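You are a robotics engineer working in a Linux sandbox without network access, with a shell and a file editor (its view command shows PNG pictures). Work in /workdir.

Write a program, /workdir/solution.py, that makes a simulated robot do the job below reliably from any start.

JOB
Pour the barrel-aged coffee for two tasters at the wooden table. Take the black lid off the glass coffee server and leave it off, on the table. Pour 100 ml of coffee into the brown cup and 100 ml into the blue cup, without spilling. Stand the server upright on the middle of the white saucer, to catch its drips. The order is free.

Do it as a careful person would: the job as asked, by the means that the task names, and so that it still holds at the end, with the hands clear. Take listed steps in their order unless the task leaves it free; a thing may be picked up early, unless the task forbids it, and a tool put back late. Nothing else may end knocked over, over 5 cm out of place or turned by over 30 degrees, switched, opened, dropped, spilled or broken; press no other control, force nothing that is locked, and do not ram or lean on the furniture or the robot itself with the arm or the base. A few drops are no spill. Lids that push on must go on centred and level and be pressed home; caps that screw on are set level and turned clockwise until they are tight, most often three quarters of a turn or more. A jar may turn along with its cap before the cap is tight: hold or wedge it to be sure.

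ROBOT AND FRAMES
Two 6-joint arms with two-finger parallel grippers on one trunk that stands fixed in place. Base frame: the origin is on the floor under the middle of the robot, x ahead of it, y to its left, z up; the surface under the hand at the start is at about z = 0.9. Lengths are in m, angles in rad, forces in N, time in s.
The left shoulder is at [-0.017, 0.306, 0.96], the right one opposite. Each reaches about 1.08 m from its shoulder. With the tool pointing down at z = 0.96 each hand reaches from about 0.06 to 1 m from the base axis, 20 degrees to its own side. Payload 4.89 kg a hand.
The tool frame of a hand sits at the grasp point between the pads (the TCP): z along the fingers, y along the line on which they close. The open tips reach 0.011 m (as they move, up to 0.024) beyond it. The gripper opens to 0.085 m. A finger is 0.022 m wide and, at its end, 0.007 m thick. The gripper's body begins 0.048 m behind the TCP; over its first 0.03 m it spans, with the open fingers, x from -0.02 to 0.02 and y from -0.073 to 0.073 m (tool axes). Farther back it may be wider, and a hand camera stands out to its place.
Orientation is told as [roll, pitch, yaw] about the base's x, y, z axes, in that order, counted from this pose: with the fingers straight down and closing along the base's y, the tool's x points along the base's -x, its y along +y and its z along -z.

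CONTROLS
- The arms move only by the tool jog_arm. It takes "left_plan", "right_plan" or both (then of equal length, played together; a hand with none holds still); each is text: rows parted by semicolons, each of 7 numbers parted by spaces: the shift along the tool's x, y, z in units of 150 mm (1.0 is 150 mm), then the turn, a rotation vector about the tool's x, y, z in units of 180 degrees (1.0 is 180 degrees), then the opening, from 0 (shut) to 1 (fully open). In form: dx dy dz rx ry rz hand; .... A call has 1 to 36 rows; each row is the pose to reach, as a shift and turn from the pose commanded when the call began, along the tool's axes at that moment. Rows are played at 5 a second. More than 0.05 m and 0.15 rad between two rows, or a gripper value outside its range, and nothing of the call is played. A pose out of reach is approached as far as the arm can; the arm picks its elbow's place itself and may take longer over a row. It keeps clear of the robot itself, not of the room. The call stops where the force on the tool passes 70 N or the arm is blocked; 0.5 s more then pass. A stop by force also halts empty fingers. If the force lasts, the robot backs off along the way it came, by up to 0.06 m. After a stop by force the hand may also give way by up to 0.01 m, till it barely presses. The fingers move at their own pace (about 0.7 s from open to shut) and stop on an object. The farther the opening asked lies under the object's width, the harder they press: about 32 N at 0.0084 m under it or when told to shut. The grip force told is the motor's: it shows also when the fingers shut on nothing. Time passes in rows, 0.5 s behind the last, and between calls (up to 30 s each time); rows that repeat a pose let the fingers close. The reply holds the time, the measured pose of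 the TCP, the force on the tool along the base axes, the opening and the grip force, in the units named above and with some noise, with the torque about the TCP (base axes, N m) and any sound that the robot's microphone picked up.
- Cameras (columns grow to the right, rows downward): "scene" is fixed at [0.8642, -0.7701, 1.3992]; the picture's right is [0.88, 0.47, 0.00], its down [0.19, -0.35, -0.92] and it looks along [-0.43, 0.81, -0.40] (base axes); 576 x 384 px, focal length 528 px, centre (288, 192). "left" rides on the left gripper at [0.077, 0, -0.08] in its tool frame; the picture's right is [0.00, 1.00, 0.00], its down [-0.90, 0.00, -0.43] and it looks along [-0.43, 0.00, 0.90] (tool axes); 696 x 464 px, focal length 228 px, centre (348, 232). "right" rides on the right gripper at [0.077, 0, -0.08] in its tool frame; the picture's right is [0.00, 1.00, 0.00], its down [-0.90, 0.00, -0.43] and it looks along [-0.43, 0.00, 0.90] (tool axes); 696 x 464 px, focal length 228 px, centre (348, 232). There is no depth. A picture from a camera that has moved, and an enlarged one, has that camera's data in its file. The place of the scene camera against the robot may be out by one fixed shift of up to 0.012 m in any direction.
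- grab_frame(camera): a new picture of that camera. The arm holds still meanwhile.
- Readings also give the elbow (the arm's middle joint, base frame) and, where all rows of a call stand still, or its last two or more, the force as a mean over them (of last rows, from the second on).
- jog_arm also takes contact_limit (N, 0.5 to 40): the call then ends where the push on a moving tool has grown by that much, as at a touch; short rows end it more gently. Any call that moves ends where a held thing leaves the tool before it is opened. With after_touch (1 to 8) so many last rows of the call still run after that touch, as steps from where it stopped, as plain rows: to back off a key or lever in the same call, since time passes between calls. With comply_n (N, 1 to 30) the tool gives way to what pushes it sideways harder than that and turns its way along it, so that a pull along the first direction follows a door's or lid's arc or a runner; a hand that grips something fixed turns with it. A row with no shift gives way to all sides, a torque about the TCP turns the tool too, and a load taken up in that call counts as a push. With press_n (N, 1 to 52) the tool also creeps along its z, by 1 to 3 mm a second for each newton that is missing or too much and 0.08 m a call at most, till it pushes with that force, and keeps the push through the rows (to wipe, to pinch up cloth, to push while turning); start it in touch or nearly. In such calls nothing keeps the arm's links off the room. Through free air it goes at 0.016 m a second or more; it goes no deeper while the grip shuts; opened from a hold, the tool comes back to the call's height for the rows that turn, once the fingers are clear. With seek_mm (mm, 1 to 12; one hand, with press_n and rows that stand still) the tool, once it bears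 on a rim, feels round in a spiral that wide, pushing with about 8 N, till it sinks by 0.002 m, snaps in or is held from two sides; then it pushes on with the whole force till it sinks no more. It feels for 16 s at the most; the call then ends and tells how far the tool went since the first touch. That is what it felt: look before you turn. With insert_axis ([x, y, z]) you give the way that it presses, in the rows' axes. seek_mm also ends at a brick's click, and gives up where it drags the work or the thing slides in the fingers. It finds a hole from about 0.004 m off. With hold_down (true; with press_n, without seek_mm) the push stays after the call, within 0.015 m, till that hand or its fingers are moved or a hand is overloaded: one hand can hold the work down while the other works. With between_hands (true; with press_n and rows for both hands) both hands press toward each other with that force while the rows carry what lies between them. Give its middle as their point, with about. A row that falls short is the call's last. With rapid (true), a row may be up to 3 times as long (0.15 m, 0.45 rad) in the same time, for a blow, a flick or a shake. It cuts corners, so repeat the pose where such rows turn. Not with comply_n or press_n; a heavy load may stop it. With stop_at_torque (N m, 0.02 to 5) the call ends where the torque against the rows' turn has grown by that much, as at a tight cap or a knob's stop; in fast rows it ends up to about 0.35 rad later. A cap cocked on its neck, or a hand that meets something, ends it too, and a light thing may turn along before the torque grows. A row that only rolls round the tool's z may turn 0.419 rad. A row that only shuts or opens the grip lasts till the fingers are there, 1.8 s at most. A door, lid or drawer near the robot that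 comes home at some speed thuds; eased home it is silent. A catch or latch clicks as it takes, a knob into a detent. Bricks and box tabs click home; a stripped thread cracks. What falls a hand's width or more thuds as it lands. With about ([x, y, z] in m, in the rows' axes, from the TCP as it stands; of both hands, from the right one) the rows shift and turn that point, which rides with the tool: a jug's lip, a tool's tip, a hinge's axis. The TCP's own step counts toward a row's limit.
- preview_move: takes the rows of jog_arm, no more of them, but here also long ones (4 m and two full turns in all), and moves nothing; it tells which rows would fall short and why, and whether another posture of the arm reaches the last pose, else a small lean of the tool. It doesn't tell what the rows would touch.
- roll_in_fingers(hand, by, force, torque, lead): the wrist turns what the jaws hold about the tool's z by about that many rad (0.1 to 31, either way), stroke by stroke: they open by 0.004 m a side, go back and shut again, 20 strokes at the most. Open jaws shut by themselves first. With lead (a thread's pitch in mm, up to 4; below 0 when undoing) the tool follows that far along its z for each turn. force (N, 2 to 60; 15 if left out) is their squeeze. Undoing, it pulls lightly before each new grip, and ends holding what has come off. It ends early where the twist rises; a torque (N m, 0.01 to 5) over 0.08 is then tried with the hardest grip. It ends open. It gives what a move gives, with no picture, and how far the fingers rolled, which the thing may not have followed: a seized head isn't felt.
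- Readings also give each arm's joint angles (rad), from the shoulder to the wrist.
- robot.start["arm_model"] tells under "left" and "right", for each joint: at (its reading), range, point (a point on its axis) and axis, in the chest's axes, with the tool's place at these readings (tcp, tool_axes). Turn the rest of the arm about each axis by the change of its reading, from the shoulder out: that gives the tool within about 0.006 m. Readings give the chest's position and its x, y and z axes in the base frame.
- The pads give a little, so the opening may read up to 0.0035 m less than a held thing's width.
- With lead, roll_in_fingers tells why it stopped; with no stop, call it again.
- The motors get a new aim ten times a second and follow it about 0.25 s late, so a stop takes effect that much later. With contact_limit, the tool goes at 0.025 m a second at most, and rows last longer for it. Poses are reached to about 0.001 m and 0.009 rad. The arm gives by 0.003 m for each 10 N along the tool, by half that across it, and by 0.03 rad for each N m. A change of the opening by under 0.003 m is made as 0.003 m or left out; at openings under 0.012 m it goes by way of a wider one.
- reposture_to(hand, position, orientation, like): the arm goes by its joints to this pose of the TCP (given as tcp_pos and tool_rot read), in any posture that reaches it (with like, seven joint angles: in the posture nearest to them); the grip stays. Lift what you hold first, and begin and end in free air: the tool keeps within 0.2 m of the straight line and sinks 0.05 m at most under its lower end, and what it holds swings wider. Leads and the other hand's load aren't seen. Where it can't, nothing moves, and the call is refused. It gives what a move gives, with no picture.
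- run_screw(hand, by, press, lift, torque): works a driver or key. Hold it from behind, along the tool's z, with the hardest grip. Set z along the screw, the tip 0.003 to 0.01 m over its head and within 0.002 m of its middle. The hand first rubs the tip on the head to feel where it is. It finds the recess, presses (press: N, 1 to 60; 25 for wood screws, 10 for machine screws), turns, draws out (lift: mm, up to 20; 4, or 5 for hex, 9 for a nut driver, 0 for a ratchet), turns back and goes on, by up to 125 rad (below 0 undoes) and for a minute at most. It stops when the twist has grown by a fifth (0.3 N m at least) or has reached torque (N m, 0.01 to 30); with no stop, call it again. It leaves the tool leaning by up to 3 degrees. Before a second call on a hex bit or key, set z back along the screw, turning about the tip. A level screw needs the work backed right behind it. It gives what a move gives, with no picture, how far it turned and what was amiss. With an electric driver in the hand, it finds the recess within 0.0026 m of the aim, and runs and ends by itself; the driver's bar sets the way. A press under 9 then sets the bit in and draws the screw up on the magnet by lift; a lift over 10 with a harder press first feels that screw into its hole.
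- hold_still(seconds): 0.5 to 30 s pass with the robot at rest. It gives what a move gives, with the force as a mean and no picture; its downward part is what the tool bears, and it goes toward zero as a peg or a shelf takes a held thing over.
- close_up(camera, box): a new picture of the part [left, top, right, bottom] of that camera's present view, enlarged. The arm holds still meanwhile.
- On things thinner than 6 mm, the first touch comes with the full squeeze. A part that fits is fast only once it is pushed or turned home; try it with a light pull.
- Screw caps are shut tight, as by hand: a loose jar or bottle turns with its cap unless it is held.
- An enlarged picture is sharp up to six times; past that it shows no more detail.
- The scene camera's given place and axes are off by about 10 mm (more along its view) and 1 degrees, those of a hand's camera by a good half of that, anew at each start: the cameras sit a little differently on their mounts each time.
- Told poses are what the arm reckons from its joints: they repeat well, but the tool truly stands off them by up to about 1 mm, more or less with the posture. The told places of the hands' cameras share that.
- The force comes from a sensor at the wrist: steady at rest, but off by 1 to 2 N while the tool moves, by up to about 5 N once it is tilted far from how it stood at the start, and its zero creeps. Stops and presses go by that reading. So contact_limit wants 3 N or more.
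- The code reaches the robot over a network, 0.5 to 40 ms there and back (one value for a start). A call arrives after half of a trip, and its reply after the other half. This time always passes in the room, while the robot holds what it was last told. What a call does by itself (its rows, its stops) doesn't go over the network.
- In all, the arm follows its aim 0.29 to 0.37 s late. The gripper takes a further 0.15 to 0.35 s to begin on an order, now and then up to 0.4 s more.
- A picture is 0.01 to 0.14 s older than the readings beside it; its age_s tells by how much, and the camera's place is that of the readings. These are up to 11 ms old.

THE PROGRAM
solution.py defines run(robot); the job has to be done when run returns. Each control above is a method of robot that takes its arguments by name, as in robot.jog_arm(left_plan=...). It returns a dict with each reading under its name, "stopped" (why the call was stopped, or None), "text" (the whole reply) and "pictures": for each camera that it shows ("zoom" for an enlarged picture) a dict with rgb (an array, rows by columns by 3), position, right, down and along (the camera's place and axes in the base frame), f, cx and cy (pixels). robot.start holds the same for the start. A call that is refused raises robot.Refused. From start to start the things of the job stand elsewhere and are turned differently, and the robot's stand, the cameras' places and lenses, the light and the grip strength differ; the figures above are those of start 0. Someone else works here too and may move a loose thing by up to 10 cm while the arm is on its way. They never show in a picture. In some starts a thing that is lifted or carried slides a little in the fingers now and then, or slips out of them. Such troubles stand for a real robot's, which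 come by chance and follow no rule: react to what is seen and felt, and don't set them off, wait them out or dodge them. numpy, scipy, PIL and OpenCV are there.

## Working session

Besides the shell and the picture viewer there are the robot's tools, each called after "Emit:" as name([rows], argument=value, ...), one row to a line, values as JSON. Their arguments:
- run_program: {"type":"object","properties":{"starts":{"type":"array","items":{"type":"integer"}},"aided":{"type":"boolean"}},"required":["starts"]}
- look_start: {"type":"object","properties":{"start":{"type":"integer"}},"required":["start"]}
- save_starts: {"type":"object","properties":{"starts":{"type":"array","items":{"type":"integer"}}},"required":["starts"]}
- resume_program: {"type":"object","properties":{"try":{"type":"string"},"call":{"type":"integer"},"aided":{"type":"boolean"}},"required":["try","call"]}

Start 0 reads:
time: 0.0
left_tcp_pos: [0.3862, 0.0388, 1.2494]
left_tool_rot: [0.0, 0.0, 0.0]
left_contact_force: [0.0, 0.0, 0.0]
left_moment: [0.0, 0.0, 0.0]
left_gripper_width: 0.0852
left_finger_force: 0.2
left_joint angles: [0.593, 0.016, 0.0, 1.281, 1.297, 1.571, 0.593]
left_elbow: [0.0608, 0.4111, 1.3849]
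right_tcp_pos: [0.412, -0.3799, 1.2906]
right_tool_rot: [0.0, 0.0, 0.0]
right_contact_force: [0.0, 0.0, 0.0]
right_moment: [0.0, 0.0, 0.0]
right_gripper_width: 0.0852
right_finger_force: 0.1
right_joint angles: [-0.276, -0.304, 0.0, 1.435, 1.131, 1.571, -0.274]
right_elbow: [-0.0599, -0.379, 1.3661]
chest position: [-0.0001, 0.0001, 0.96]
chest axes: [[1.0, 0.0004, 0.0], [-0.0004, 1.0, 0.0], [0.0, 0.0, 1.0]]
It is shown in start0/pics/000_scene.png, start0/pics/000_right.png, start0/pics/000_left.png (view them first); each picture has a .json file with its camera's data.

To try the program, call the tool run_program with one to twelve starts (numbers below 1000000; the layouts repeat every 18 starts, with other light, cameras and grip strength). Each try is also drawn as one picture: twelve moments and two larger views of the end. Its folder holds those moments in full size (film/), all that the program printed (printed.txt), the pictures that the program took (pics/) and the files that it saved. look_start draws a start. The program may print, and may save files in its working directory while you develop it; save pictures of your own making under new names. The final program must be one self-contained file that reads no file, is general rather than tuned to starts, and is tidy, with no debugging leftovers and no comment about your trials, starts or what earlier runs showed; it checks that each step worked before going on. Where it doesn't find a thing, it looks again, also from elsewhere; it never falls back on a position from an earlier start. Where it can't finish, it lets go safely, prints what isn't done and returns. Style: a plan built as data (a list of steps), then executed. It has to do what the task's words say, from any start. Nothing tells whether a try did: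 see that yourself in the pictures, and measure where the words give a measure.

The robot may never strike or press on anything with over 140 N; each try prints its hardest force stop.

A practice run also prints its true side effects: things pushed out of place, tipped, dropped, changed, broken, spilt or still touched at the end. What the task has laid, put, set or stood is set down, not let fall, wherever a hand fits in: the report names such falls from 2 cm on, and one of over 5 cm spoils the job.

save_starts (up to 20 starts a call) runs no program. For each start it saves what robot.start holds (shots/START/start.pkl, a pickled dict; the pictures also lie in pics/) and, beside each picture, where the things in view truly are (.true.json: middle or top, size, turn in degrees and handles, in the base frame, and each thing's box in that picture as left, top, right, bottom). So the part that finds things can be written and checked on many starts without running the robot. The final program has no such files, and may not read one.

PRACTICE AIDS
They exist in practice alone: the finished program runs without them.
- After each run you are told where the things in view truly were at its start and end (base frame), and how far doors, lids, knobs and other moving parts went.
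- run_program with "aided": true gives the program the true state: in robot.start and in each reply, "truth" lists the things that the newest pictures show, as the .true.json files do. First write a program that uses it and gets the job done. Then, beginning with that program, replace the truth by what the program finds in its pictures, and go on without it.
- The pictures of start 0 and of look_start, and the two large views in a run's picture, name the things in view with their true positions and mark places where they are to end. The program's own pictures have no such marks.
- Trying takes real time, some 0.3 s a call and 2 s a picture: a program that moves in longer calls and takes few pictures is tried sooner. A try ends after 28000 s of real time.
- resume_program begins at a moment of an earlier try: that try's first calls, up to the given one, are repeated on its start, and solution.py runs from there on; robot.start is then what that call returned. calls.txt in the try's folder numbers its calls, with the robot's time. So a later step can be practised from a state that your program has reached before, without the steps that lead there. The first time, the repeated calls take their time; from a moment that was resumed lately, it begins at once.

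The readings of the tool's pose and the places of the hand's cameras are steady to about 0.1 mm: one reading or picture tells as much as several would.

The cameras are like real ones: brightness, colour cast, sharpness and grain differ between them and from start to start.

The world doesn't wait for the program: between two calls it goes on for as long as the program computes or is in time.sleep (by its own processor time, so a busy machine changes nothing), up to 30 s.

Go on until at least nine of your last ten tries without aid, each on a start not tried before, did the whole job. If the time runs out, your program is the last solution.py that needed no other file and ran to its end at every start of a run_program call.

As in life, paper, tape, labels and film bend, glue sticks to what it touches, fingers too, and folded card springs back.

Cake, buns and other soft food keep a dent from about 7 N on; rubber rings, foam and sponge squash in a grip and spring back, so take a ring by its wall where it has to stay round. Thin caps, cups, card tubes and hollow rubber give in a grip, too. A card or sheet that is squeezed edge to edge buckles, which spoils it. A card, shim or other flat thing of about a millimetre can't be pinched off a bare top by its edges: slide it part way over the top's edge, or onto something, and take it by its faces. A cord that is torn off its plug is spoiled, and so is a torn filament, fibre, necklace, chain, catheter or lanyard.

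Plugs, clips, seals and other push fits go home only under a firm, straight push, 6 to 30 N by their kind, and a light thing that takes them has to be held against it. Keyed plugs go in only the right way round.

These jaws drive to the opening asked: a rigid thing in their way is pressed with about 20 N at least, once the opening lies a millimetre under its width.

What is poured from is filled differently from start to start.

```bash
cd /workdir; ls -laR . | head -50; cat start0/pics/*.json; nproc; free -g; python3 -c "import sys, numpy, scipy, cv2, PIL; print(sys.version, numpy.__version__, scipy.__version__, cv2.__version__, PIL.__version__)"
```

```text
.:
total 16
drwxr-xr-x  4 agent agent 4096 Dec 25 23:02 .
drwxr-xr-x 22 root  root  4096 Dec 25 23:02 ..
drwxr-xr-x  2 agent agent 4096 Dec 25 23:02 pics
drwxr-xr-x  3 agent agent 4096 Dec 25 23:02 start0

./pics:
total 8
drwxr-xr-x 2 agent agent 4096 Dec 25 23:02 .
drwxr-xr-x 4 agent agent 4096 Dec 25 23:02 ..

./start0:
total 12
drwxr-xr-x 3 agent agent 4096 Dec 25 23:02 .
drwxr-xr-x 4 agent agent 4096 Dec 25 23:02 ..
drwxr-xr-x 2 agent agent 4096 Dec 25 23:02 pics

./start0/pics:
total 1172
drwxr-xr-x 2 agent agent   4096 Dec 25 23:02 .
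drwxr-xr-x 3 agent agent   4096 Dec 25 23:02 ..
-rw-r--r-- 1 agent agent    192 Jan  1  1970 000_left.json
-rw-r--r-- 1 agent agent 405151 Jan  1  1970 000_left.png
-rw-r--r-- 1 agent agent    194 Jan  1  1970 000_right.json
-rw-r--r-- 1 agent agent 415030 Jan  1  1970 000_right.png
-rw-r--r-- 1 agent agent    197 Jan  1  1970 000_scene.json
-rw-r--r-- 1 agent agent 352320 Jan  1  1970 000_scene.png
{"position": [0.3089, 0.0394, 1.3289], "right": [-0.0003, 1.0, 0.0024], "down": [0.9029, -0.0009, 0.43], "along": [0.43, 0.0024, -0.9029], "f": 228.4, "cx": 348.0, "cy": 232.0, "age_s": 0.032}{"position": [0.3348, -0.3814, 1.3714], "right": [0.0005, 1.0, 0.0032], "down": [0.903, -0.0018, 0.4297], "along": [0.4297, 0.0027, -0.903], "f": 228.4, "cx": 348.0, "cy": 232.0, "age_s": 0.034}{"position": [0.8642, -0.7701, 1.3992], "right": [0.8829, 0.4696, 0.0], "down": [0.1867, -0.351, -0.9176], "along": [-0.4309, 0.8101, -0.3976], "f": 527.5, "cx": 288.0, "cy": 192.0, "age_s": 0.022}2
               total        used        free      shared  buff/cache   available
Mem:               3           0           3           0           0           3
Swap:              0           0           0
3.13.15 (main, Aug  5 2026, 12:25:43) [GCC 15.3.0] 2.3.5 1.16.1 4.12.0 12.3.0
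```

View /workdir/start0/pics/000_scene.png

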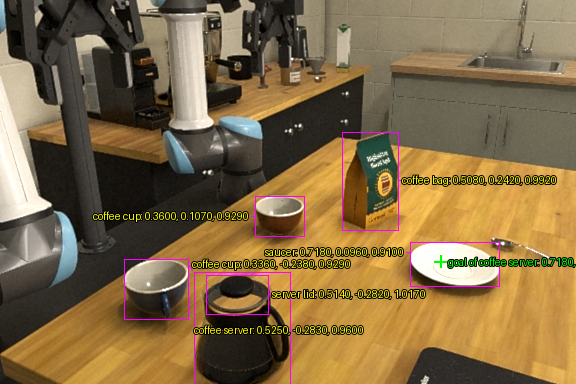

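View /workdir/start0/pics/000_left.png

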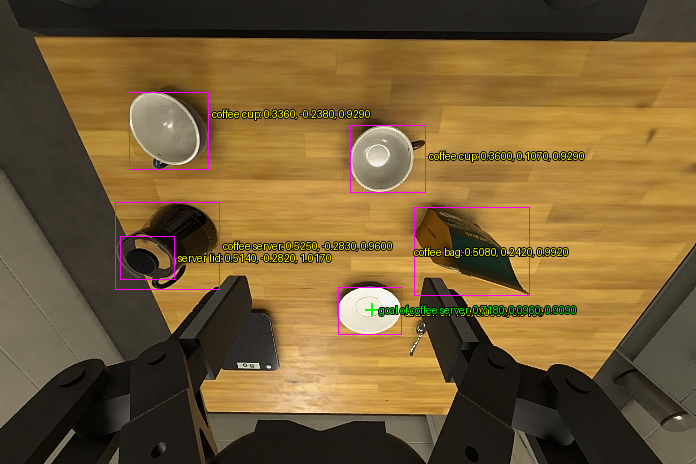

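View /workdir/start0/pics/000_right.png

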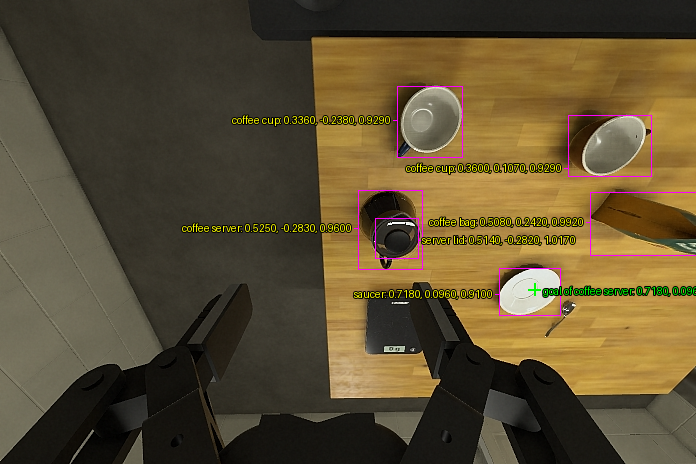

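Emit:
save_starts(starts=[0,1,2,3,4,5,6,7,8,9,10,11,12,13,14,15,16,17])

```text
shots/0: start.pkl, pics/000_scene.true.json, pics/000_right.true.json, pics/000_left.true.json
shots/1: start.pkl, pics/000_scene.true.json, pics/000_right.true.json, pics/000_left.true.json
shots/2: start.pkl, pics/000_scene.true.json, pics/000_right.true.json, pics/000_left.true.json
shots/3: start.pkl, pics/000_scene.true.json, pics/000_right.true.json, pics/000_left.true.json
shots/4: start.pkl, pics/000_scene.true.json, pics/000_right.true.json, pics/000_left.true.json
shots/5: start.pkl, pics/000_scene.true.json, pics/000_right.true.json, pics/000_left.true.json
shots/6: start.pkl, pics/000_scene.true.json, pics/000_right.true.json, pics/000_left.true.json
shots/7: start.pkl, pics/000_scene.true.json, pics/000_right.true.json, pics/000_left.true.json
shots/8: start.pkl, pics/000_scene.true.json, pics/000_right.true.json, pics/000_left.true.json
shots/9: start.pkl, pics/000_scene.true.json, pics/000_right.true.json, pics/000_left.true.json
shots/10: start.pkl, pics/000_scene.true.json, pics/000_right.true.json, pics/000_left.true.json
shots/11: start.pkl, pics/000_scene.true.json, pics/000_right.true.json, pics/000_left.true.json
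shots/12: start.pkl, pics/000_scene.true.json, pics/000_right.true.json, pics/000_left.true.json
shots/13: start.pkl, pics/000_scene.true.json, pics/000_right.true.json, pics/000_left.true.json
shots/14: start.pkl, pics/000_scene.true.json, pics/000_right.true.json, pics/000_left.true.json
shots/15: start.pkl, pics/000_scene.true.json, pics/000_right.true.json, pics/000_left.true.json
shots/16: start.pkl, pics/000_scene.true.json, pics/000_right.true.json, pics/000_left.true.json
shots/17: start.pkl, pics/000_scene.true.json, pics/000_right.true.json, pics/000_left.true.json
```

```bash
cd /workdir; ls shots/0 shots/0/pics; cat shots/0/pics/000_right.true.json; echo; python3 -c "
import pickle
s=pickle.load(open('shots/0/start.pkl','rb'))
for k,v in s.items():
    if k=='pictures':
        for c,p in v.items(): print(c,{a:(b if a!='rgb' else b.shape) for a,b in p.items()})
    else: print(k,repr(v))
"
```

```text
shots/0:
pics
start.pkl

shots/0/pics:
000_left.json
000_left.png
000_left.true.json
000_right.json
000_right.png
000_right.true.json
000_scene.json
000_scene.png
000_scene.true.json
{"time_s": 0.0, "things": [{"name": "coffee server", "centre": [0.525, -0.283, 0.96], "size": [0.147, 0.124, 0.119], "yaw": 171.0, "tilt": 0, "foot_top_z": [0.9, 1.019], "handles": [[0.59, -0.294, 0.97]], "box": [358, 190, 422, 269]}, {"name": "coffee cup", "centre": [0.336, -0.238, 0.929], "size": [0.125, 0.099, 0.059], "yaw": 143.0, "tilt": 0, "foot_top_z": [0.9, 0.959], "handles": [[0.381, -0.272, 0.934]], "box": [397, 86, 462, 157]}, {"name": "coffee cup", "centre": [0.36, 0.107, 0.929], "size": [0.125, 0.099, 0.059], "yaw": -69.0, "tilt": 0, "foot_top_z": [0.9, 0.959], "handles": [[0.34, 0.161, 0.934]], "box": [568, 115, 651, 176]}, {"name": "saucer", "centre": [0.718, 0.096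, 0.91], "size": [0.15, 0.148, 0.02], "yaw": -116.0, "tilt": 0, "foot_top_z": [0.9, 0.92], "box": [499, 268, 560, 315]}, {"name": "server lid", "centre": [0.514, -0.282, 1.017], "size": [0.079, 0.079, 0.022], "yaw": 171.0, "tilt": 0, "foot_top_z": [1.006, 1.028], "box": [375, 218, 418, 258]}, {"name": "coffee bag", "centre": [0.508, 0.242, 0.992], "size": [0.107, 0.075, 0.184], "yaw": 71.0, "tilt": 0, "foot_top_z": [0.9, 1.084], "box": [590, 192, 696, 255]}]}
stopped None
text 'time: 0.0\nleft_tcp_pos: [0.3862, 0.0388, 1.2494]\nleft_tool_rot: [0.0, 0.0, 0.0]\nleft_contact_force: [0.0, 0.0, 0.0]\nleft_moment: [0.0, 0.0, 0.0]\nleft_gripper_width: 0.0852\nleft_finger_force: 0.2\nleft_joint angles: [0.593, 0.016, 0.0, 1.281, 1.297, 1.571, 0.593]\nleft_elbow: [0.0608, 0.4111, 1.3849]\nright_tcp_pos: [0.412, -0.3799, 1.2906]\nright_tool_rot: [0.0, 0.0, 0.0]\nright_contact_force: [0.0, 0.0, 0.0]\nright_moment: [0.0, 0.0, 0.0]\nright_gripper_width: 0.0852\nright_finger_force: 0.1\nright_joint angles: [-0.276, -0.304, 0.0, 1.435, 1.131, 1.571, -0.274]\nright_elbow: [-0.0599, -0.379, 1.3661]\nchest position: [-0.0001, 0.0001, 0.96]\nchest axes: [[1.0, 0.0004, 0.0], [-0.0004, 1.0, 0.0], [0.0, 0.0, 1.0]]'
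time 0.0
left_tcp_pos [0.3862, 0.0388, 1.2494]
left_tool_rot [0.0, 0.0, 0.0]
left_contact_force [0.0, 0.0, 0.0]
left_moment [0.0, 0.0, 0.0]
left_gripper_width 0.0852
left_finger_force 0.2
left_joint angles [0.593, 0.016, 0.0, 1.281, 1.297, 1.571, 0.593]
left_elbow [0.0608, 0.4111, 1.3849]
right_tcp_pos [0.412, -0.3799, 1.2906]
right_tool_rot [0.0, 0.0, 0.0]
right_contact_force [0.0, 0.0, 0.0]
right_moment [0.0, 0.0, 0.0]
right_gripper_width 0.0852
right_finger_force 0.1
right_joint angles [-0.276, -0.304, 0.0, 1.435, 1.131, 1.571, -0.274]
right_elbow [-0.0599, -0.379, 1.3661]
chest position [-0.0001, 0.0001, 0.96]
chest axes [[1.0, 0.0004, 0.0], [-0.0004, 1.0, 0.0], [0.0, 0.0, 1.0]]
scene {'position': array([ 0.8642, -0.7701,  1.3992]), 'right': array([0.8829, 0.4696, 0.    ]), 'down': array([ 0.1867, -0.351 , -0.9176]), 'along': array([-0.4309,  0.8101, -0.3976]), 'f': 527.5, 'cx': 288.0, 'cy': 192.0, 'age_s': 0.022, 'rgb': (384, 576, 3)}
right {'position': array([ 0.3348, -0.3814,  1.3714]), 'right': array([5.0e-04, 1.0e+00, 3.2e-03]), 'down': array([ 0.903 , -0.0018,  0.4297]), 'along': array([ 0.4297,  0.0027, -0.903 ]), 'f': 228.4, 'cx': 348.0, 'cy': 232.0, 'age_s': 0.034, 'rgb': (464, 696, 3)}
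left {'position': array([0.3089, 0.0394, 1.3289]), 'right': array([-3.0e-04,  1.0e+00,  2.4e-03]), 'down': array([ 9.029e-01, -9.000e-04,  4.300e-01]), 'along': array([ 0.43  ,  0.0024, -0.9029]), 'f': 228.4, 'cx': 348.0, 'cy': 232.0, 'age_s': 0.032, 'rgb': (464, 696, 3)}
arm_model {'left': {'at': [0.59289, 0.01501, 0.0, 1.2809, 1.29626, 1.57115, 0.59289], 'range': [[-2.96706, 2.96706], [-1.65806, 1.95477], [0.0, 0.0], [0.03491, 2.86234], [-1.15192, 4.76475], [-2.96706, 2.96706], [-3.05433, 3.05433]], 'point': [[0.06, 0.42, 0.0], [-0.0171, 0.3056, 0.0], [-0.0171, 0.3056, 0.0], [0.0614, 0.4106, 0.425], [0.3742, 0.1998, 0.5314], [0.3033, 0.0945, 0.5314], [0.3862, 0.0386, 0.4314]], 'axis': [[0.0, 0.0, -1.0], [0.5588, 0.8293, 0.0], [0.0, 0.0, 0.0], [0.5588, 0.8293, 0.0], [-0.5588, -0.8293, 0.0], [0.8293, -0.5588, 0.0004], [-0.0005, -0.0001, 1.0]], 'slides': [False, False, False, False, False, False, False], 'tcp': [0.3863, 0.0386, 0.2894], 'tool_axes': [[-1.0, 0.0001, -0.0005], [0.0001, 1.0, 0.0001], [0.0005, 0.0001, -1.0]]}, 'right': {'at': [-0.27524, -0.30299, 0.0, 1.43379, 1.13062, 1.5701, -0.27437], 'range': [[-2.96706, 2.96706], [-1.65806, 1.95477], [0.0, 0.0], [0.03491, 2.86234], [-1.15192, 4.76475], [-2.96706, 2.96706], [-3.05433, 3.05433]], 'point': [[0.06, -0.42, 0.0], [0.0975, -0.2872, 0.0], [0.0975, -0.2872, 0.0], [-0.0601, -0.3788, 0.4056], [0.2812, -0.4752, 0.5726], [0.3157, -0.353, 0.5726], [0.4119, -0.3801, 0.4726]], 'axis': [[0.0, 0.0, 1.0], [0.2717, 0.9624, 0.0], [0.0, 0.0, 0.0], [0.2717, 0.9624, 0.0], [-0.2717, -0.9624, 0.0], [-0.9624, 0.2717, 0.0003], [-0.0001, 0.0007, -1.0]], 'slides': [False, False, False, False, False, False, False], 'tcp': [0.4119, -0.38, 0.3305], 'tool_axes': [[-1.0, 0.0009, 0.0001], [0.0009, 1.0, 0.0007], [-0.0001, 0.0007, -1.0]]}}
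```

```bash
cd /workdir; mkdir -p dev; cat > dev/summ.py <<'E'
import pickle, json, numpy as np
from PIL import Image
for i in range(18):
    s=pickle.load(open(f'shots/{i}/start.pkl','rb'))
    th={}
    for c in ['scene','left','right']:
        for t in json.load(open(f'shots/{i}/pics/000_{c}.true.json'))['things']:
            th[(t['name'],tuple(t['centre']))]=t
    print(i,'L',s['left_tcp_pos'],s['left_tool_rot'],'R',s['right_tcp_pos'],s['right_tool_rot'],'chest',s['chest position'],'scene',s['pictures']['scene']['position'])
    for k,t in sorted(th.items()):
        print('    ',t['name'],t['centre'],t['size'],t['yaw'],t['foot_top_z'],t.get('handles',''))
for c,name in [('scene','sc'),('left','l'),('right','r')]:
    ims=[Image.fromarray(pickle.load(open(f'shots/{i}/start.pkl','rb'))['pictures'][c]['rgb']) for i in range(18)]
    w,h=ims[0].size
    for part in range(2):
        M=Image.new('RGB',(w*3,h*3))
        for j in range(9): M.paste(ims[part*9+j],((j%3)*w,(j//3)*h))
        M.save(f'dev/m_{name}{part}.png')
E
python3 dev/summ.py
```

```text
0 L [0.3862, 0.0388, 1.2494] [0.0, 0.0, 0.0] R [0.412, -0.3799, 1.2906] [0.0, 0.0, 0.0] chest [-0.0001, 0.0001, 0.96] scene [ 0.8642 -0.7701  1.3992]
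     coffee bag [0.508, 0.242, 0.992] [0.107, 0.075, 0.184] 71.0 [0.9, 1.084] 
     coffee cup [0.336, -0.238, 0.929] [0.125, 0.099, 0.059] 143.0 [0.9, 0.959] [[0.381, -0.272, 0.934]]
     coffee cup [0.36, 0.107, 0.929] [0.125, 0.099, 0.059] -69.0 [0.9, 0.959] [[0.34, 0.161, 0.934]]
     coffee server [0.525, -0.283, 0.96] [0.147, 0.124, 0.119] 171.0 [0.9, 1.019] [[0.59, -0.294, 0.97]]
     saucer [0.718, 0.096, 0.91] [0.15, 0.148, 0.02] -116.0 [0.9, 0.92] 
     server lid [0.514, -0.282, 1.017] [0.079, 0.079, 0.022] 171.0 [1.006, 1.028] 
1 L [0.5091, 0.3258, 1.2183] [0.002, 0.0, 0.002] R [0.375, -0.0991, 1.2542] [0.0, 0.0, 0.0] chest [0.0, -0.0001, 0.96] scene [1.0591 1.2373 1.3289]
     coffee cup [0.695, -0.121, 0.929] [0.125, 0.099, 0.059] -81.0 [0.9, 0.959] [[0.686, -0.065, 0.934]]
     coffee cup [0.981, 0.033, 0.929] [0.125, 0.099, 0.059] 128.0 [0.9, 0.959] [[1.016, -0.012, 0.934]]
     coffee server [0.764, 0.206, 0.96] [0.147, 0.124, 0.119] 105.0 [0.9, 1.019] [[0.781, 0.143, 0.97]]
     kitchen scale [0.56, 0.23, 0.909] [0.17, 0.22, 0.018] -90.0 [0.9, 0.918] Traceback (most recent call last):
  File "/workdir/dev/summ.py", line 11, in <module>
    print('    ',t['name'],t['centre'],t['size'],t['yaw'],t['foot_top_z'],t.get('handles',''))
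                                       ~^^^^^^^^
KeyError: 'size'
```

View /workdir/dev/m_sc0.png

```text
The path /workdir/dev/m_sc0.png does not exist. Please provide a valid path.
```

View /workdir/dev/m_sc1.png

```text
The path /workdir/dev/m_sc1.png does not exist. Please provide a valid path.
```

```bash
cd /workdir; sed -i "s/t\['size'\],t\['yaw'\],t\['foot_top_z'\]/t.get('size'),t.get('yaw'),t.get('foot_top_z')/" dev/summ.py; python3 dev/summ.py
```

```text
0 L [0.3862, 0.0388, 1.2494] [0.0, 0.0, 0.0] R [0.412, -0.3799, 1.2906] [0.0, 0.0, 0.0] chest [-0.0001, 0.0001, 0.96] scene [ 0.8642 -0.7701  1.3992]
     coffee bag [0.508, 0.242, 0.992] [0.107, 0.075, 0.184] 71.0 [0.9, 1.084] 
     coffee cup [0.336, -0.238, 0.929] [0.125, 0.099, 0.059] 143.0 [0.9, 0.959] [[0.381, -0.272, 0.934]]
     coffee cup [0.36, 0.107, 0.929] [0.125, 0.099, 0.059] -69.0 [0.9, 0.959] [[0.34, 0.161, 0.934]]
     coffee server [0.525, -0.283, 0.96] [0.147, 0.124, 0.119] 171.0 [0.9, 1.019] [[0.59, -0.294, 0.97]]
     saucer [0.718, 0.096, 0.91] [0.15, 0.148, 0.02] -116.0 [0.9, 0.92] 
     server lid [0.514, -0.282, 1.017] [0.079, 0.079, 0.022] 171.0 [1.006, 1.028] 
1 L [0.5091, 0.3258, 1.2183] [0.002, 0.0, 0.002] R [0.375, -0.0991, 1.2542] [0.0, 0.0, 0.0] chest [0.0, -0.0001, 0.96] scene [1.0591 1.2373 1.3289]
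     coffee cup [0.695, -0.121, 0.929] [0.125, 0.099, 0.059] -81.0 [0.9, 0.959] [[0.686, -0.065, 0.934]]
     coffee cup [0.981, 0.033, 0.929] [0.125, 0.099, 0.059] 128.0 [0.9, 0.959] [[1.016, -0.012, 0.934]]
     coffee server [0.764, 0.206, 0.96] [0.147, 0.124, 0.119] 105.0 [0.9, 1.019] [[0.781, 0.143, 0.97]]
     kitchen scale [0.56, 0.23, 0.909] [0.17, 0.22, 0.018] -90.0 [0.9, 0.918] 
     kitchen scale tare button [0.474, 0.175, 0.919] None None None [[0.474, 0.175, 0.921]]
     saucer [0.366, -0.048, 0.91] [0.15, 0.148, 0.02] 10.0 [0.9, 0.92] 
     server lid [0.761, 0.217, 1.017] [0.079, 0.079, 0.022] 105.0 [1.006, 1.028] 
     teaspoon [0.57, -0.23, 0.907] [0.14, 0.029, 0.014] -6.0 [0.9, 0.914] [[0.551, -0.228, 0.907]]
2 L [0.5271, 0.19, 1.1972] [0.0, 0.0, 0.0] R [0.4641, -0.3146, 1.2564] [0.002, 0.0, 0.0] chest [-0.0003, -0.0001, 0.9599] scene [1.5747 0.0677 1.3472]
     coffee bag [0.565, 0.331, 0.992] [0.107, 0.075, 0.184] 71.0 [0.9, 1.084] 
     coffee cup [0.273, 0.108, 0.929] [0.125, 0.099, 0.059] 83.0 [0.9, 0.959] [[0.266, 0.052, 0.934]]
     coffee cup [0.687, 0.069, 0.929] [0.125, 0.099, 0.059] -88.0 [0.9, 0.959] [[0.685, 0.126, 0.934]]
     coffee server [0.507, -0.285, 0.96] [0.147, 0.124, 0.119] 68.0 [0.9, 1.019] [[0.482, -0.346, 0.97]]
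     saucer [1.032, 0.16, 0.91] [0.15, 0.148, 0.02] 122.0 [0.9, 0.92] 
     server lid [0.511, -0.275, 1.017] [0.079, 0.079, 0.022] 68.0 [1.006, 1.028] 
     teaspoon [0.83, 0.23, 0.907] [0.14, 0.029, 0.014] 174.0 [0.9, 0.914] [[0.849, 0.228, 0.907]]
3 L [0.3859, 0.2751, 1.2906] [0.0, 0.0, -0.002] R [0.513, -0.2821, 1.2298] [0.0, -0.002, 0.0] chest [-0.0001, 0.0, 0.9599] scene [ 1.3904 -0.3192  1.394 ]
     coffee bag [0.508, 0.381, 0.992] [0.107, 0.075, 0.184] 71.0 [0.9, 1.084] 
     coffee cup [0.288, 0.05, 0.929] [0.125, 0.099, 0.059] 121.0 [0.9, 0.959] [[0.318, 0.001, 0.934]]
     coffee cup [0.345, 0.322, 0.929] [0.125, 0.099, 0.059] 101.0 [0.9, 0.959] [[0.356, 0.266, 0.934]]
     coffee server [0.634, 0.107, 0.96] [0.147, 0.124, 0.119] -161.0 [0.9, 1.019] [[0.697, 0.128, 0.97]]
     saucer [0.942, 0.055, 0.91] [0.15, 0.148, 0.02] 58.0 [0.9, 0.92] 
     server lid [0.624, 0.103, 1.017] [0.079, 0.079, 0.022] -161.0 [1.006, 1.028] 
4 L [0.4333, 0.1932, 1.2494] [0.0, 0.0, -0.002] R [0.5073, -0.238, 1.1911] [0.0, -0.002, 0.0] chest [0.0002, -0.0, 0.96] scene [0.9836 0.676  1.4324]
     coffee bag [0.592, 0.381, 0.992] [0.107, 0.075, 0.184] 71.0 [0.9, 1.084] 
     coffee cup [0.397, -0.08, 0.929] [0.125, 0.099, 0.059] -88.0 [0.9, 0.959] [[0.395, -0.023, 0.934]]
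     coffee cup [0.431, 0.251, 0.929] [0.125, 0.099, 0.059] -178.0 [0.9, 0.959] [[0.488, 0.253, 0.934]]
     coffee server [0.53, -0.143, 0.96] [0.147, 0.124, 0.119] 85.0 [0.9, 1.019] [[0.524, -0.209, 0.97]]
     kitchen scale [0.84, -0.18, 0.909] [0.17, 0.22, 0.018] 90.0 [0.9, 0.918] 
     saucer [0.829, 0.116, 0.91] [0.15, 0.148, 0.02] -83.0 [0.9, 0.92] 
     server lid [0.531, -0.132, 1.017] [0.079, 0.079, 0.022] 85.0 [1.006, 1.028] 
5 L [0.3616, 0.1408, 1.2741] [0.0, 0.0, -0.002] R [0.3612, -0.1406, 1.2817] [0.003, 0.0, 0.0] chest [-0.0, -0.0, 0.96] scene [ 0.1354 -0.6996  1.4716]
     coffee bag [0.563, 0.331, 0.992] [0.107, 0.075, 0.184] 71.0 [0.9, 1.084] 
     coffee cup [0.395, 0.2, 0.929] [0.125, 0.099, 0.059] -4.0 [0.9, 0.959] [[0.338, 0.203, 0.934]]
     coffee cup [0.727, -0.035, 0.929] [0.125, 0.099, 0.059] -134.0 [0.9, 0.959] [[0.766, 0.007, 0.934]]
     coffee server [0.377, -0.104, 0.96] [0.147, 0.124, 0.119] 27.0 [0.9, 1.019] [[0.319, -0.134, 0.97]]
     saucer [1.002, 0.078, 0.91] [0.15, 0.148, 0.02] -114.0 [0.9, 0.92] 
     server lid [0.387, -0.099, 1.017] [0.079, 0.079, 0.022] 27.0 [1.006, 1.028] 
6 L [0.3852, 0.0475, 1.2115] [0.0, 0.0, 0.002] R [0.4073, -0.385, 1.2865] [0.0, 0.0, 0.0] chest [0.0001, 0.0002, 0.9601] scene [1.0552 0.6627 1.2976]
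     coffee bag [0.508, 0.218, 0.992] [0.107, 0.075, 0.184] 71.0 [0.9, 1.084] 
     coffee cup [0.352, -0.095, 0.929] [0.125, 0.099, 0.059] 146.0 [0.9, 0.959] [[0.399, -0.127, 0.934]]
     coffee cup [0.727, 0.043, 0.929] [0.125, 0.099, 0.059] -87.0 [0.9, 0.959] [[0.724, 0.1, 0.934]]
     coffee server [0.509, -0.3, 0.96] [0.147, 0.124, 0.119] -11.0 [0.9, 1.019] [[0.445, -0.287, 0.97]]
     saucer [0.971, -0.024, 0.91] [0.15, 0.148, 0.02] -124.0 [0.9, 0.92] 
     server lid [0.52, -0.302, 1.017] [0.079, 0.079, 0.022] -11.0 [1.006, 1.028] 
7 L [0.3623, 0.1383, 1.2954] [0.0, 0.0, 0.0] R [0.4437, -0.1683, 1.2144] [0.0, -0.002, 0.0] chest [-0.0, 0.0001, 0.9599] scene [1.1453 0.7598 1.2641]
     coffee cup [0.791, -0.21, 0.929] [0.125, 0.099, 0.059] 40.0 [0.9, 0.959] [[0.747, -0.247, 0.934]]
     coffee cup [1.036, -0.084, 0.929] [0.125, 0.099, 0.059] 116.0 [0.9, 0.959] [[1.06, -0.135, 0.934]]
     coffee server [0.797, 0.154, 0.96] [0.147, 0.124, 0.119] -128.0 [0.9, 1.019] [[0.838, 0.205, 0.97]]
     kitchen scale [0.56, 0.13, 0.909] [0.17, 0.22, 0.018] -90.0 [0.9, 0.918] 
     kitchen scale tare button [0.474, 0.075, 0.919] None None None [[0.474, 0.075, 0.921]]
     saucer [0.385, -0.077, 0.91] [0.15, 0.148, 0.02] -128.0 [0.9, 0.92] 
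     teaspoon [0.57, -0.33, 0.907] [0.14, 0.029, 0.014] -6.0 [0.9, 0.914] [[0.551, -0.328, 0.907]]
8 L [0.3728, 0.1078, 1.2642] [0.0, 0.0, 0.0] R [0.4719, -0.3023, 1.2048] [0.0, -0.002, 0.0] chest [-0.0001, -0.0001, 0.96] scene [ 0.2313 -0.9588  1.5038]
     coffee bag [0.508, 0.289, 0.992] [0.107, 0.075, 0.184] 71.0 [0.9, 1.084] 
     coffee cup [0.294, 0.101, 0.929] [0.125, 0.099, 0.059] 159.0 [0.9, 0.959] [[0.348, 0.081, 0.934]]
     coffee cup [0.542, 0.154, 0.929] [0.125, 0.099, 0.059] -172.0 [0.9, 0.959] [[0.598, 0.162, 0.934]]
     coffee server [0.6, -0.295, 0.96] [0.147, 0.124, 0.119] 65.0 [0.9, 1.019] [[0.572, -0.355, 0.97]]
     saucer [0.984, -0.04, 0.91] [0.15, 0.148, 0.02] 75.0 [0.9, 0.92] 
     server lid [0.605, -0.285, 1.017] [0.079, 0.079, 0.022] 65.0 [1.006, 1.028] 
9 L [0.5298, 0.1829, 1.192] [0.0, 0.0, 0.0] R [0.4987, -0.1699, 0.9642] [0.0, 0.0, 0.0] chest [0.0, 0.0001, 0.9599] scene [0.885  0.8115 1.2555]
     coffee bag [0.422, 0.331, 0.992] [0.107, 0.075, 0.184] 71.0 [0.9, 1.084] 
     coffee cup [0.295, -0.042, 0.929] [0.125, 0.099, 0.059] -40.0 [0.9, 0.959] [[0.251, -0.005, 0.934]]
     coffee cup [0.571, 0.166, 0.929] [0.125, 0.099, 0.059] -99.0 [0.9, 0.959] [[0.58, 0.222, 0.934]]
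     coffee server [0.531, -0.04, 0.96] [0.147, 0.124, 0.119] -137.0 [0.9, 1.019] [[0.579, 0.005, 0.97]]
     kitchen scale [0.84, -0.23, 0.909] [0.17, 0.22, 0.018] 90.0 [0.9, 0.918] 
     kitchen scale tare button [0.926, -0.175, 0.919] None None None [[0.926, -0.175, 0.921]]
     saucer [0.8, -0.018, 0.91] [0.15, 0.148, 0.02] 95.0 [0.9, 0.92] 
     server lid [0.523, -0.048, 1.017] [0.079, 0.079, 0.022] -137.0 [1.006, 1.028] 
     teaspoon [0.83, 0.23, 0.907] [0.14, 0.029, 0.014] 174.0 [0.9, 0.914] [[0.849, 0.228, 0.907]]
10 L [0.3448, 0.1779, 1.2396] [0.0, -0.002, 0.0] R [0.5125, -0.2819, 1.2296] [0.0, 0.0, 0.0] chest [0.0001, -0.0002, 0.9599] scene [ 0.3993 -0.8624  1.4486]
     coffee bag [0.549, 0.381, 0.992] [0.107, 0.075, 0.184] 71.0 [0.9, 1.084] 
     coffee cup [0.404, 0.229, 0.929] [0.125, 0.099, 0.059] -19.0 [0.9, 0.959] [[0.35, 0.248, 0.934]]
     coffee cup [0.424, 0.067, 0.929] [0.125, 0.099, 0.059] -178.0 [0.9, 0.959] [[0.481, 0.07, 0.934]]
     coffee server [0.409, -0.12, 0.96] [0.147, 0.124, 0.119] 131.0 [0.9, 1.019] [[0.453, -0.17, 0.97]]
     saucer [0.941, 0.073, 0.91] [0.15, 0.148, 0.02] -58.0 [0.9, 0.92] 
     server lid [0.402, -0.112, 1.017] [0.079, 0.079, 0.022] 131.0 [1.006, 1.028] 
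11 L [0.4873, 0.2769, 1.2493] [0.0, 0.0, 0.0] R [0.3604, -0.143, 1.294] [0.003, 0.002, 0.0] chest [0.0, 0.0, 0.9601] scene [ 1.5272 -0.191   1.4805]
     coffee cup [1.002, -0.045, 0.929] [0.125, 0.099, 0.059] -35.0 [0.9, 0.959] [[0.956, -0.013, 0.934]]
     coffee cup [1.03, -0.216, 0.929] [0.125, 0.099, 0.059] 11.0 [0.9, 0.959] [[0.974, -0.227, 0.934]]
     coffee server [0.907, 0.151, 0.96] [0.147, 0.124, 0.119] 152.0 [0.9, 1.019] [[0.965, 0.12, 0.97]]
     kitchen scale [0.56, 0.23, 0.909] [0.17, 0.22, 0.018] -90.0 [0.9, 0.918] 
     kitchen scale tare button [0.474, 0.175, 0.919] None None None [[0.474, 0.175, 0.921]]
     saucer [0.397, 0.02, 0.91] [0.15, 0.148, 0.02] 76.0 [0.9, 0.92] 
12 L [0.4443, 0.1652, 1.2274] [0.0, 0.0, 0.0] R [0.3661, -0.1283, 1.255] [0.0, -0.002, 0.0] chest [-0.0002, 0.0, 0.96] scene [ 0.914  -1.0764  1.6216]
     coffee bag [0.508, 0.217, 0.992] [0.107, 0.075, 0.184] 71.0 [0.9, 1.084] 
     coffee cup [0.308, 0.008, 0.929] [0.125, 0.099, 0.059] -172.0 [0.9, 0.959] [[0.364, 0.016, 0.934]]
     coffee cup [0.688, 0.127, 0.929] [0.125, 0.099, 0.059] 90.0 [0.9, 0.959] [[0.688, 0.07, 0.934]]
     coffee server [0.52, -0.073, 0.96] [0.147, 0.124, 0.119] 132.0 [0.9, 1.019] [[0.565, -0.122, 0.97]]
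     saucer [0.857, -0.049, 0.91] [0.15, 0.148, 0.02] -1.0 [0.9, 0.92] 
     server lid [0.513, -0.065, 1.017] [0.079, 0.079, 0.022] 133.0 [1.006, 1.028] 
13 L [0.376, 0.095, 1.262] [0.0, 0.0, 0.0] R [0.4926, -0.2678, 1.2183] [0.0, 0.0, 0.0] chest [0.0, 0.0, 0.9599] scene [1.1089 0.7391 1.4963]
     coffee bag [0.542, 0.331, 0.992] [0.107, 0.075, 0.184] 71.0 [0.9, 1.084] 
     coffee cup [0.292, 0.061, 0.929] [0.125, 0.099, 0.059] -154.0 [0.9, 0.959] [[0.343, 0.086, 0.934]]
     coffee cup [0.64, 0.115, 0.929] [0.125, 0.099, 0.059] 128.0 [0.9, 0.959] [[0.675, 0.07, 0.934]]
     coffee server [0.571, -0.244, 0.96] [0.147, 0.124, 0.119] 169.0 [0.9, 1.019] [[0.636, -0.256, 0.97]]
     saucer [1.059, 0.11, 0.91] [0.15, 0.148, 0.02] 64.0 [0.9, 0.92] 
     server lid [0.56, -0.242, 1.017] [0.079, 0.079, 0.022] 170.0 [1.006, 1.028] 
14 L [0.4049, 0.2471, 1.2906] [0.0, 0.0, 0.0] R [0.3625, -0.1385, 1.2759] [0.003, 0.0, -0.002] chest [0.0, -0.0, 0.9601] scene [1.4728 0.0055 1.4359]
     coffee cup [0.754, 0.029, 0.929] [0.125, 0.099, 0.059] -171.0 [0.9, 0.959] [[0.81, 0.037, 0.934]]
     coffee cup [0.977, -0.024, 0.929] [0.125, 0.099, 0.059] -43.0 [0.9, 0.959] [[0.936, 0.015, 0.934]]
     coffee server [0.87, 0.207, 0.96] [0.147, 0.124, 0.119] 117.0 [0.9, 1.019] [[0.9, 0.149, 0.97]]
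     kitchen scale [0.56, 0.23, 0.909] [0.17, 0.22, 0.018] -90.0 [0.9, 0.918] 
     kitchen scale tare button [0.474, 0.175, 0.919] None None None [[0.474, 0.175, 0.921]]
     saucer [0.282, -0.075, 0.91] [0.15, 0.148, 0.02] -90.0 [0.9, 0.92] 
     teaspoon [0.57, -0.23, 0.907] [0.14, 0.029, 0.014] -6.0 [0.9, 0.914] [[0.551, -0.228, 0.907]]
15 L [0.3732, 0.1052, 1.2945] [0.0, 0.0, 0.0] R [0.5319, -0.3284, 1.2104] [0.0, 0.0, 0.0] chest [-0.0001, 0.0001, 0.9601] scene [ 0.5483 -0.8212  1.4329]
     coffee bag [0.508, 0.196, 0.992] [0.107, 0.075, 0.184] 71.0 [0.9, 1.084] 
     coffee cup [0.37, 0.139, 0.929] [0.125, 0.099, 0.059] -177.0 [0.9, 0.959] [[0.427, 0.142, 0.934]]
     coffee cup [0.447, -0.023, 0.929] [0.125, 0.099, 0.059] 47.0 [0.9, 0.959] [[0.408, -0.065, 0.934]]
     coffee server [0.427, -0.206, 0.96] [0.147, 0.124, 0.119] 19.0 [0.9, 1.019] [[0.364, -0.228, 0.97]]
     kitchen scale [0.84, -0.28, 0.909] [0.17, 0.22, 0.018] 90.0 [0.9, 0.918] 
     saucer [0.773, 0.0, 0.91] [0.15, 0.148, 0.02] 33.0 [0.9, 0.92] 
     server lid [0.437, -0.203, 1.017] [0.079, 0.079, 0.022] 19.0 [1.006, 1.028] 
16 L [0.3733, 0.1063, 1.2947] [0.0, 0.002, 0.0] R [0.4691, -0.3073, 1.2173] [-0.002, -0.003, 0.002] chest [0.0, -0.0002, 0.96] scene [0.706  0.9083 1.3017]
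     coffee bag [0.559, 0.331, 0.992] [0.107, 0.075, 0.184] 71.0 [0.9, 1.084] 
     coffee cup [0.4, 0.188, 0.929] [0.125, 0.099, 0.059] -161.0 [0.9, 0.959] [[0.454, 0.207, 0.934]]
     coffee cup [0.657, 0.043, 0.929] [0.125, 0.099, 0.059] 112.0 [0.9, 0.959] [[0.678, -0.01, 0.934]]
     coffee server [0.457, -0.208, 0.96] [0.147, 0.124, 0.119] -77.0 [0.9, 1.019] [[0.442, -0.144, 0.97]]
     saucer [0.963, 0.058, 0.91] [0.15, 0.148, 0.02] 47.0 [0.9, 0.92] 
     server lid [0.459, -0.219, 1.017] [0.079, 0.079, 0.022] -77.0 [1.006, 1.028] 
17 L [0.5009, 0.253, 1.2056] [0.0, 0.0, -0.002] R [0.5131, -0.2818, 1.2071] [0.0, -0.002, -0.002] chest [0.0001, 0.0, 0.9601] scene [1.0245 0.9582 1.2859]
     coffee bag [0.508, 0.367, 0.992] [0.107, 0.075, 0.184] 71.0 [0.9, 1.084] 
     coffee cup [0.279, 0.354, 0.929] [0.125, 0.099, 0.059] -116.0 [0.9, 0.959] [[0.303, 0.405, 0.934]]
     coffee cup [0.567, 0.155, 0.929] [0.125, 0.099, 0.059] -154.0 [0.9, 0.959] [[0.618, 0.18, 0.934]]
     coffee server [0.442, -0.155, 0.96] [0.147, 0.124, 0.119] -13.0 [0.9, 1.019] [[0.378, -0.14, 0.97]]
     kitchen scale [0.84, -0.23, 0.909] [0.17, 0.22, 0.018] 90.0 [0.9, 0.918] 
     saucer [0.965, 0.057, 0.91] [0.15, 0.148, 0.02] -44.0 [0.9, 0.92] 
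     server lid [0.453, -0.158, 1.017] [0.079, 0.079, 0.022] -13.0 [1.006, 1.028] 
     teaspoon [0.83, 0.23, 0.907] [0.14, 0.029, 0.014] 174.0 [0.9, 0.914] [[0.849, 0.228, 0.907]]
```

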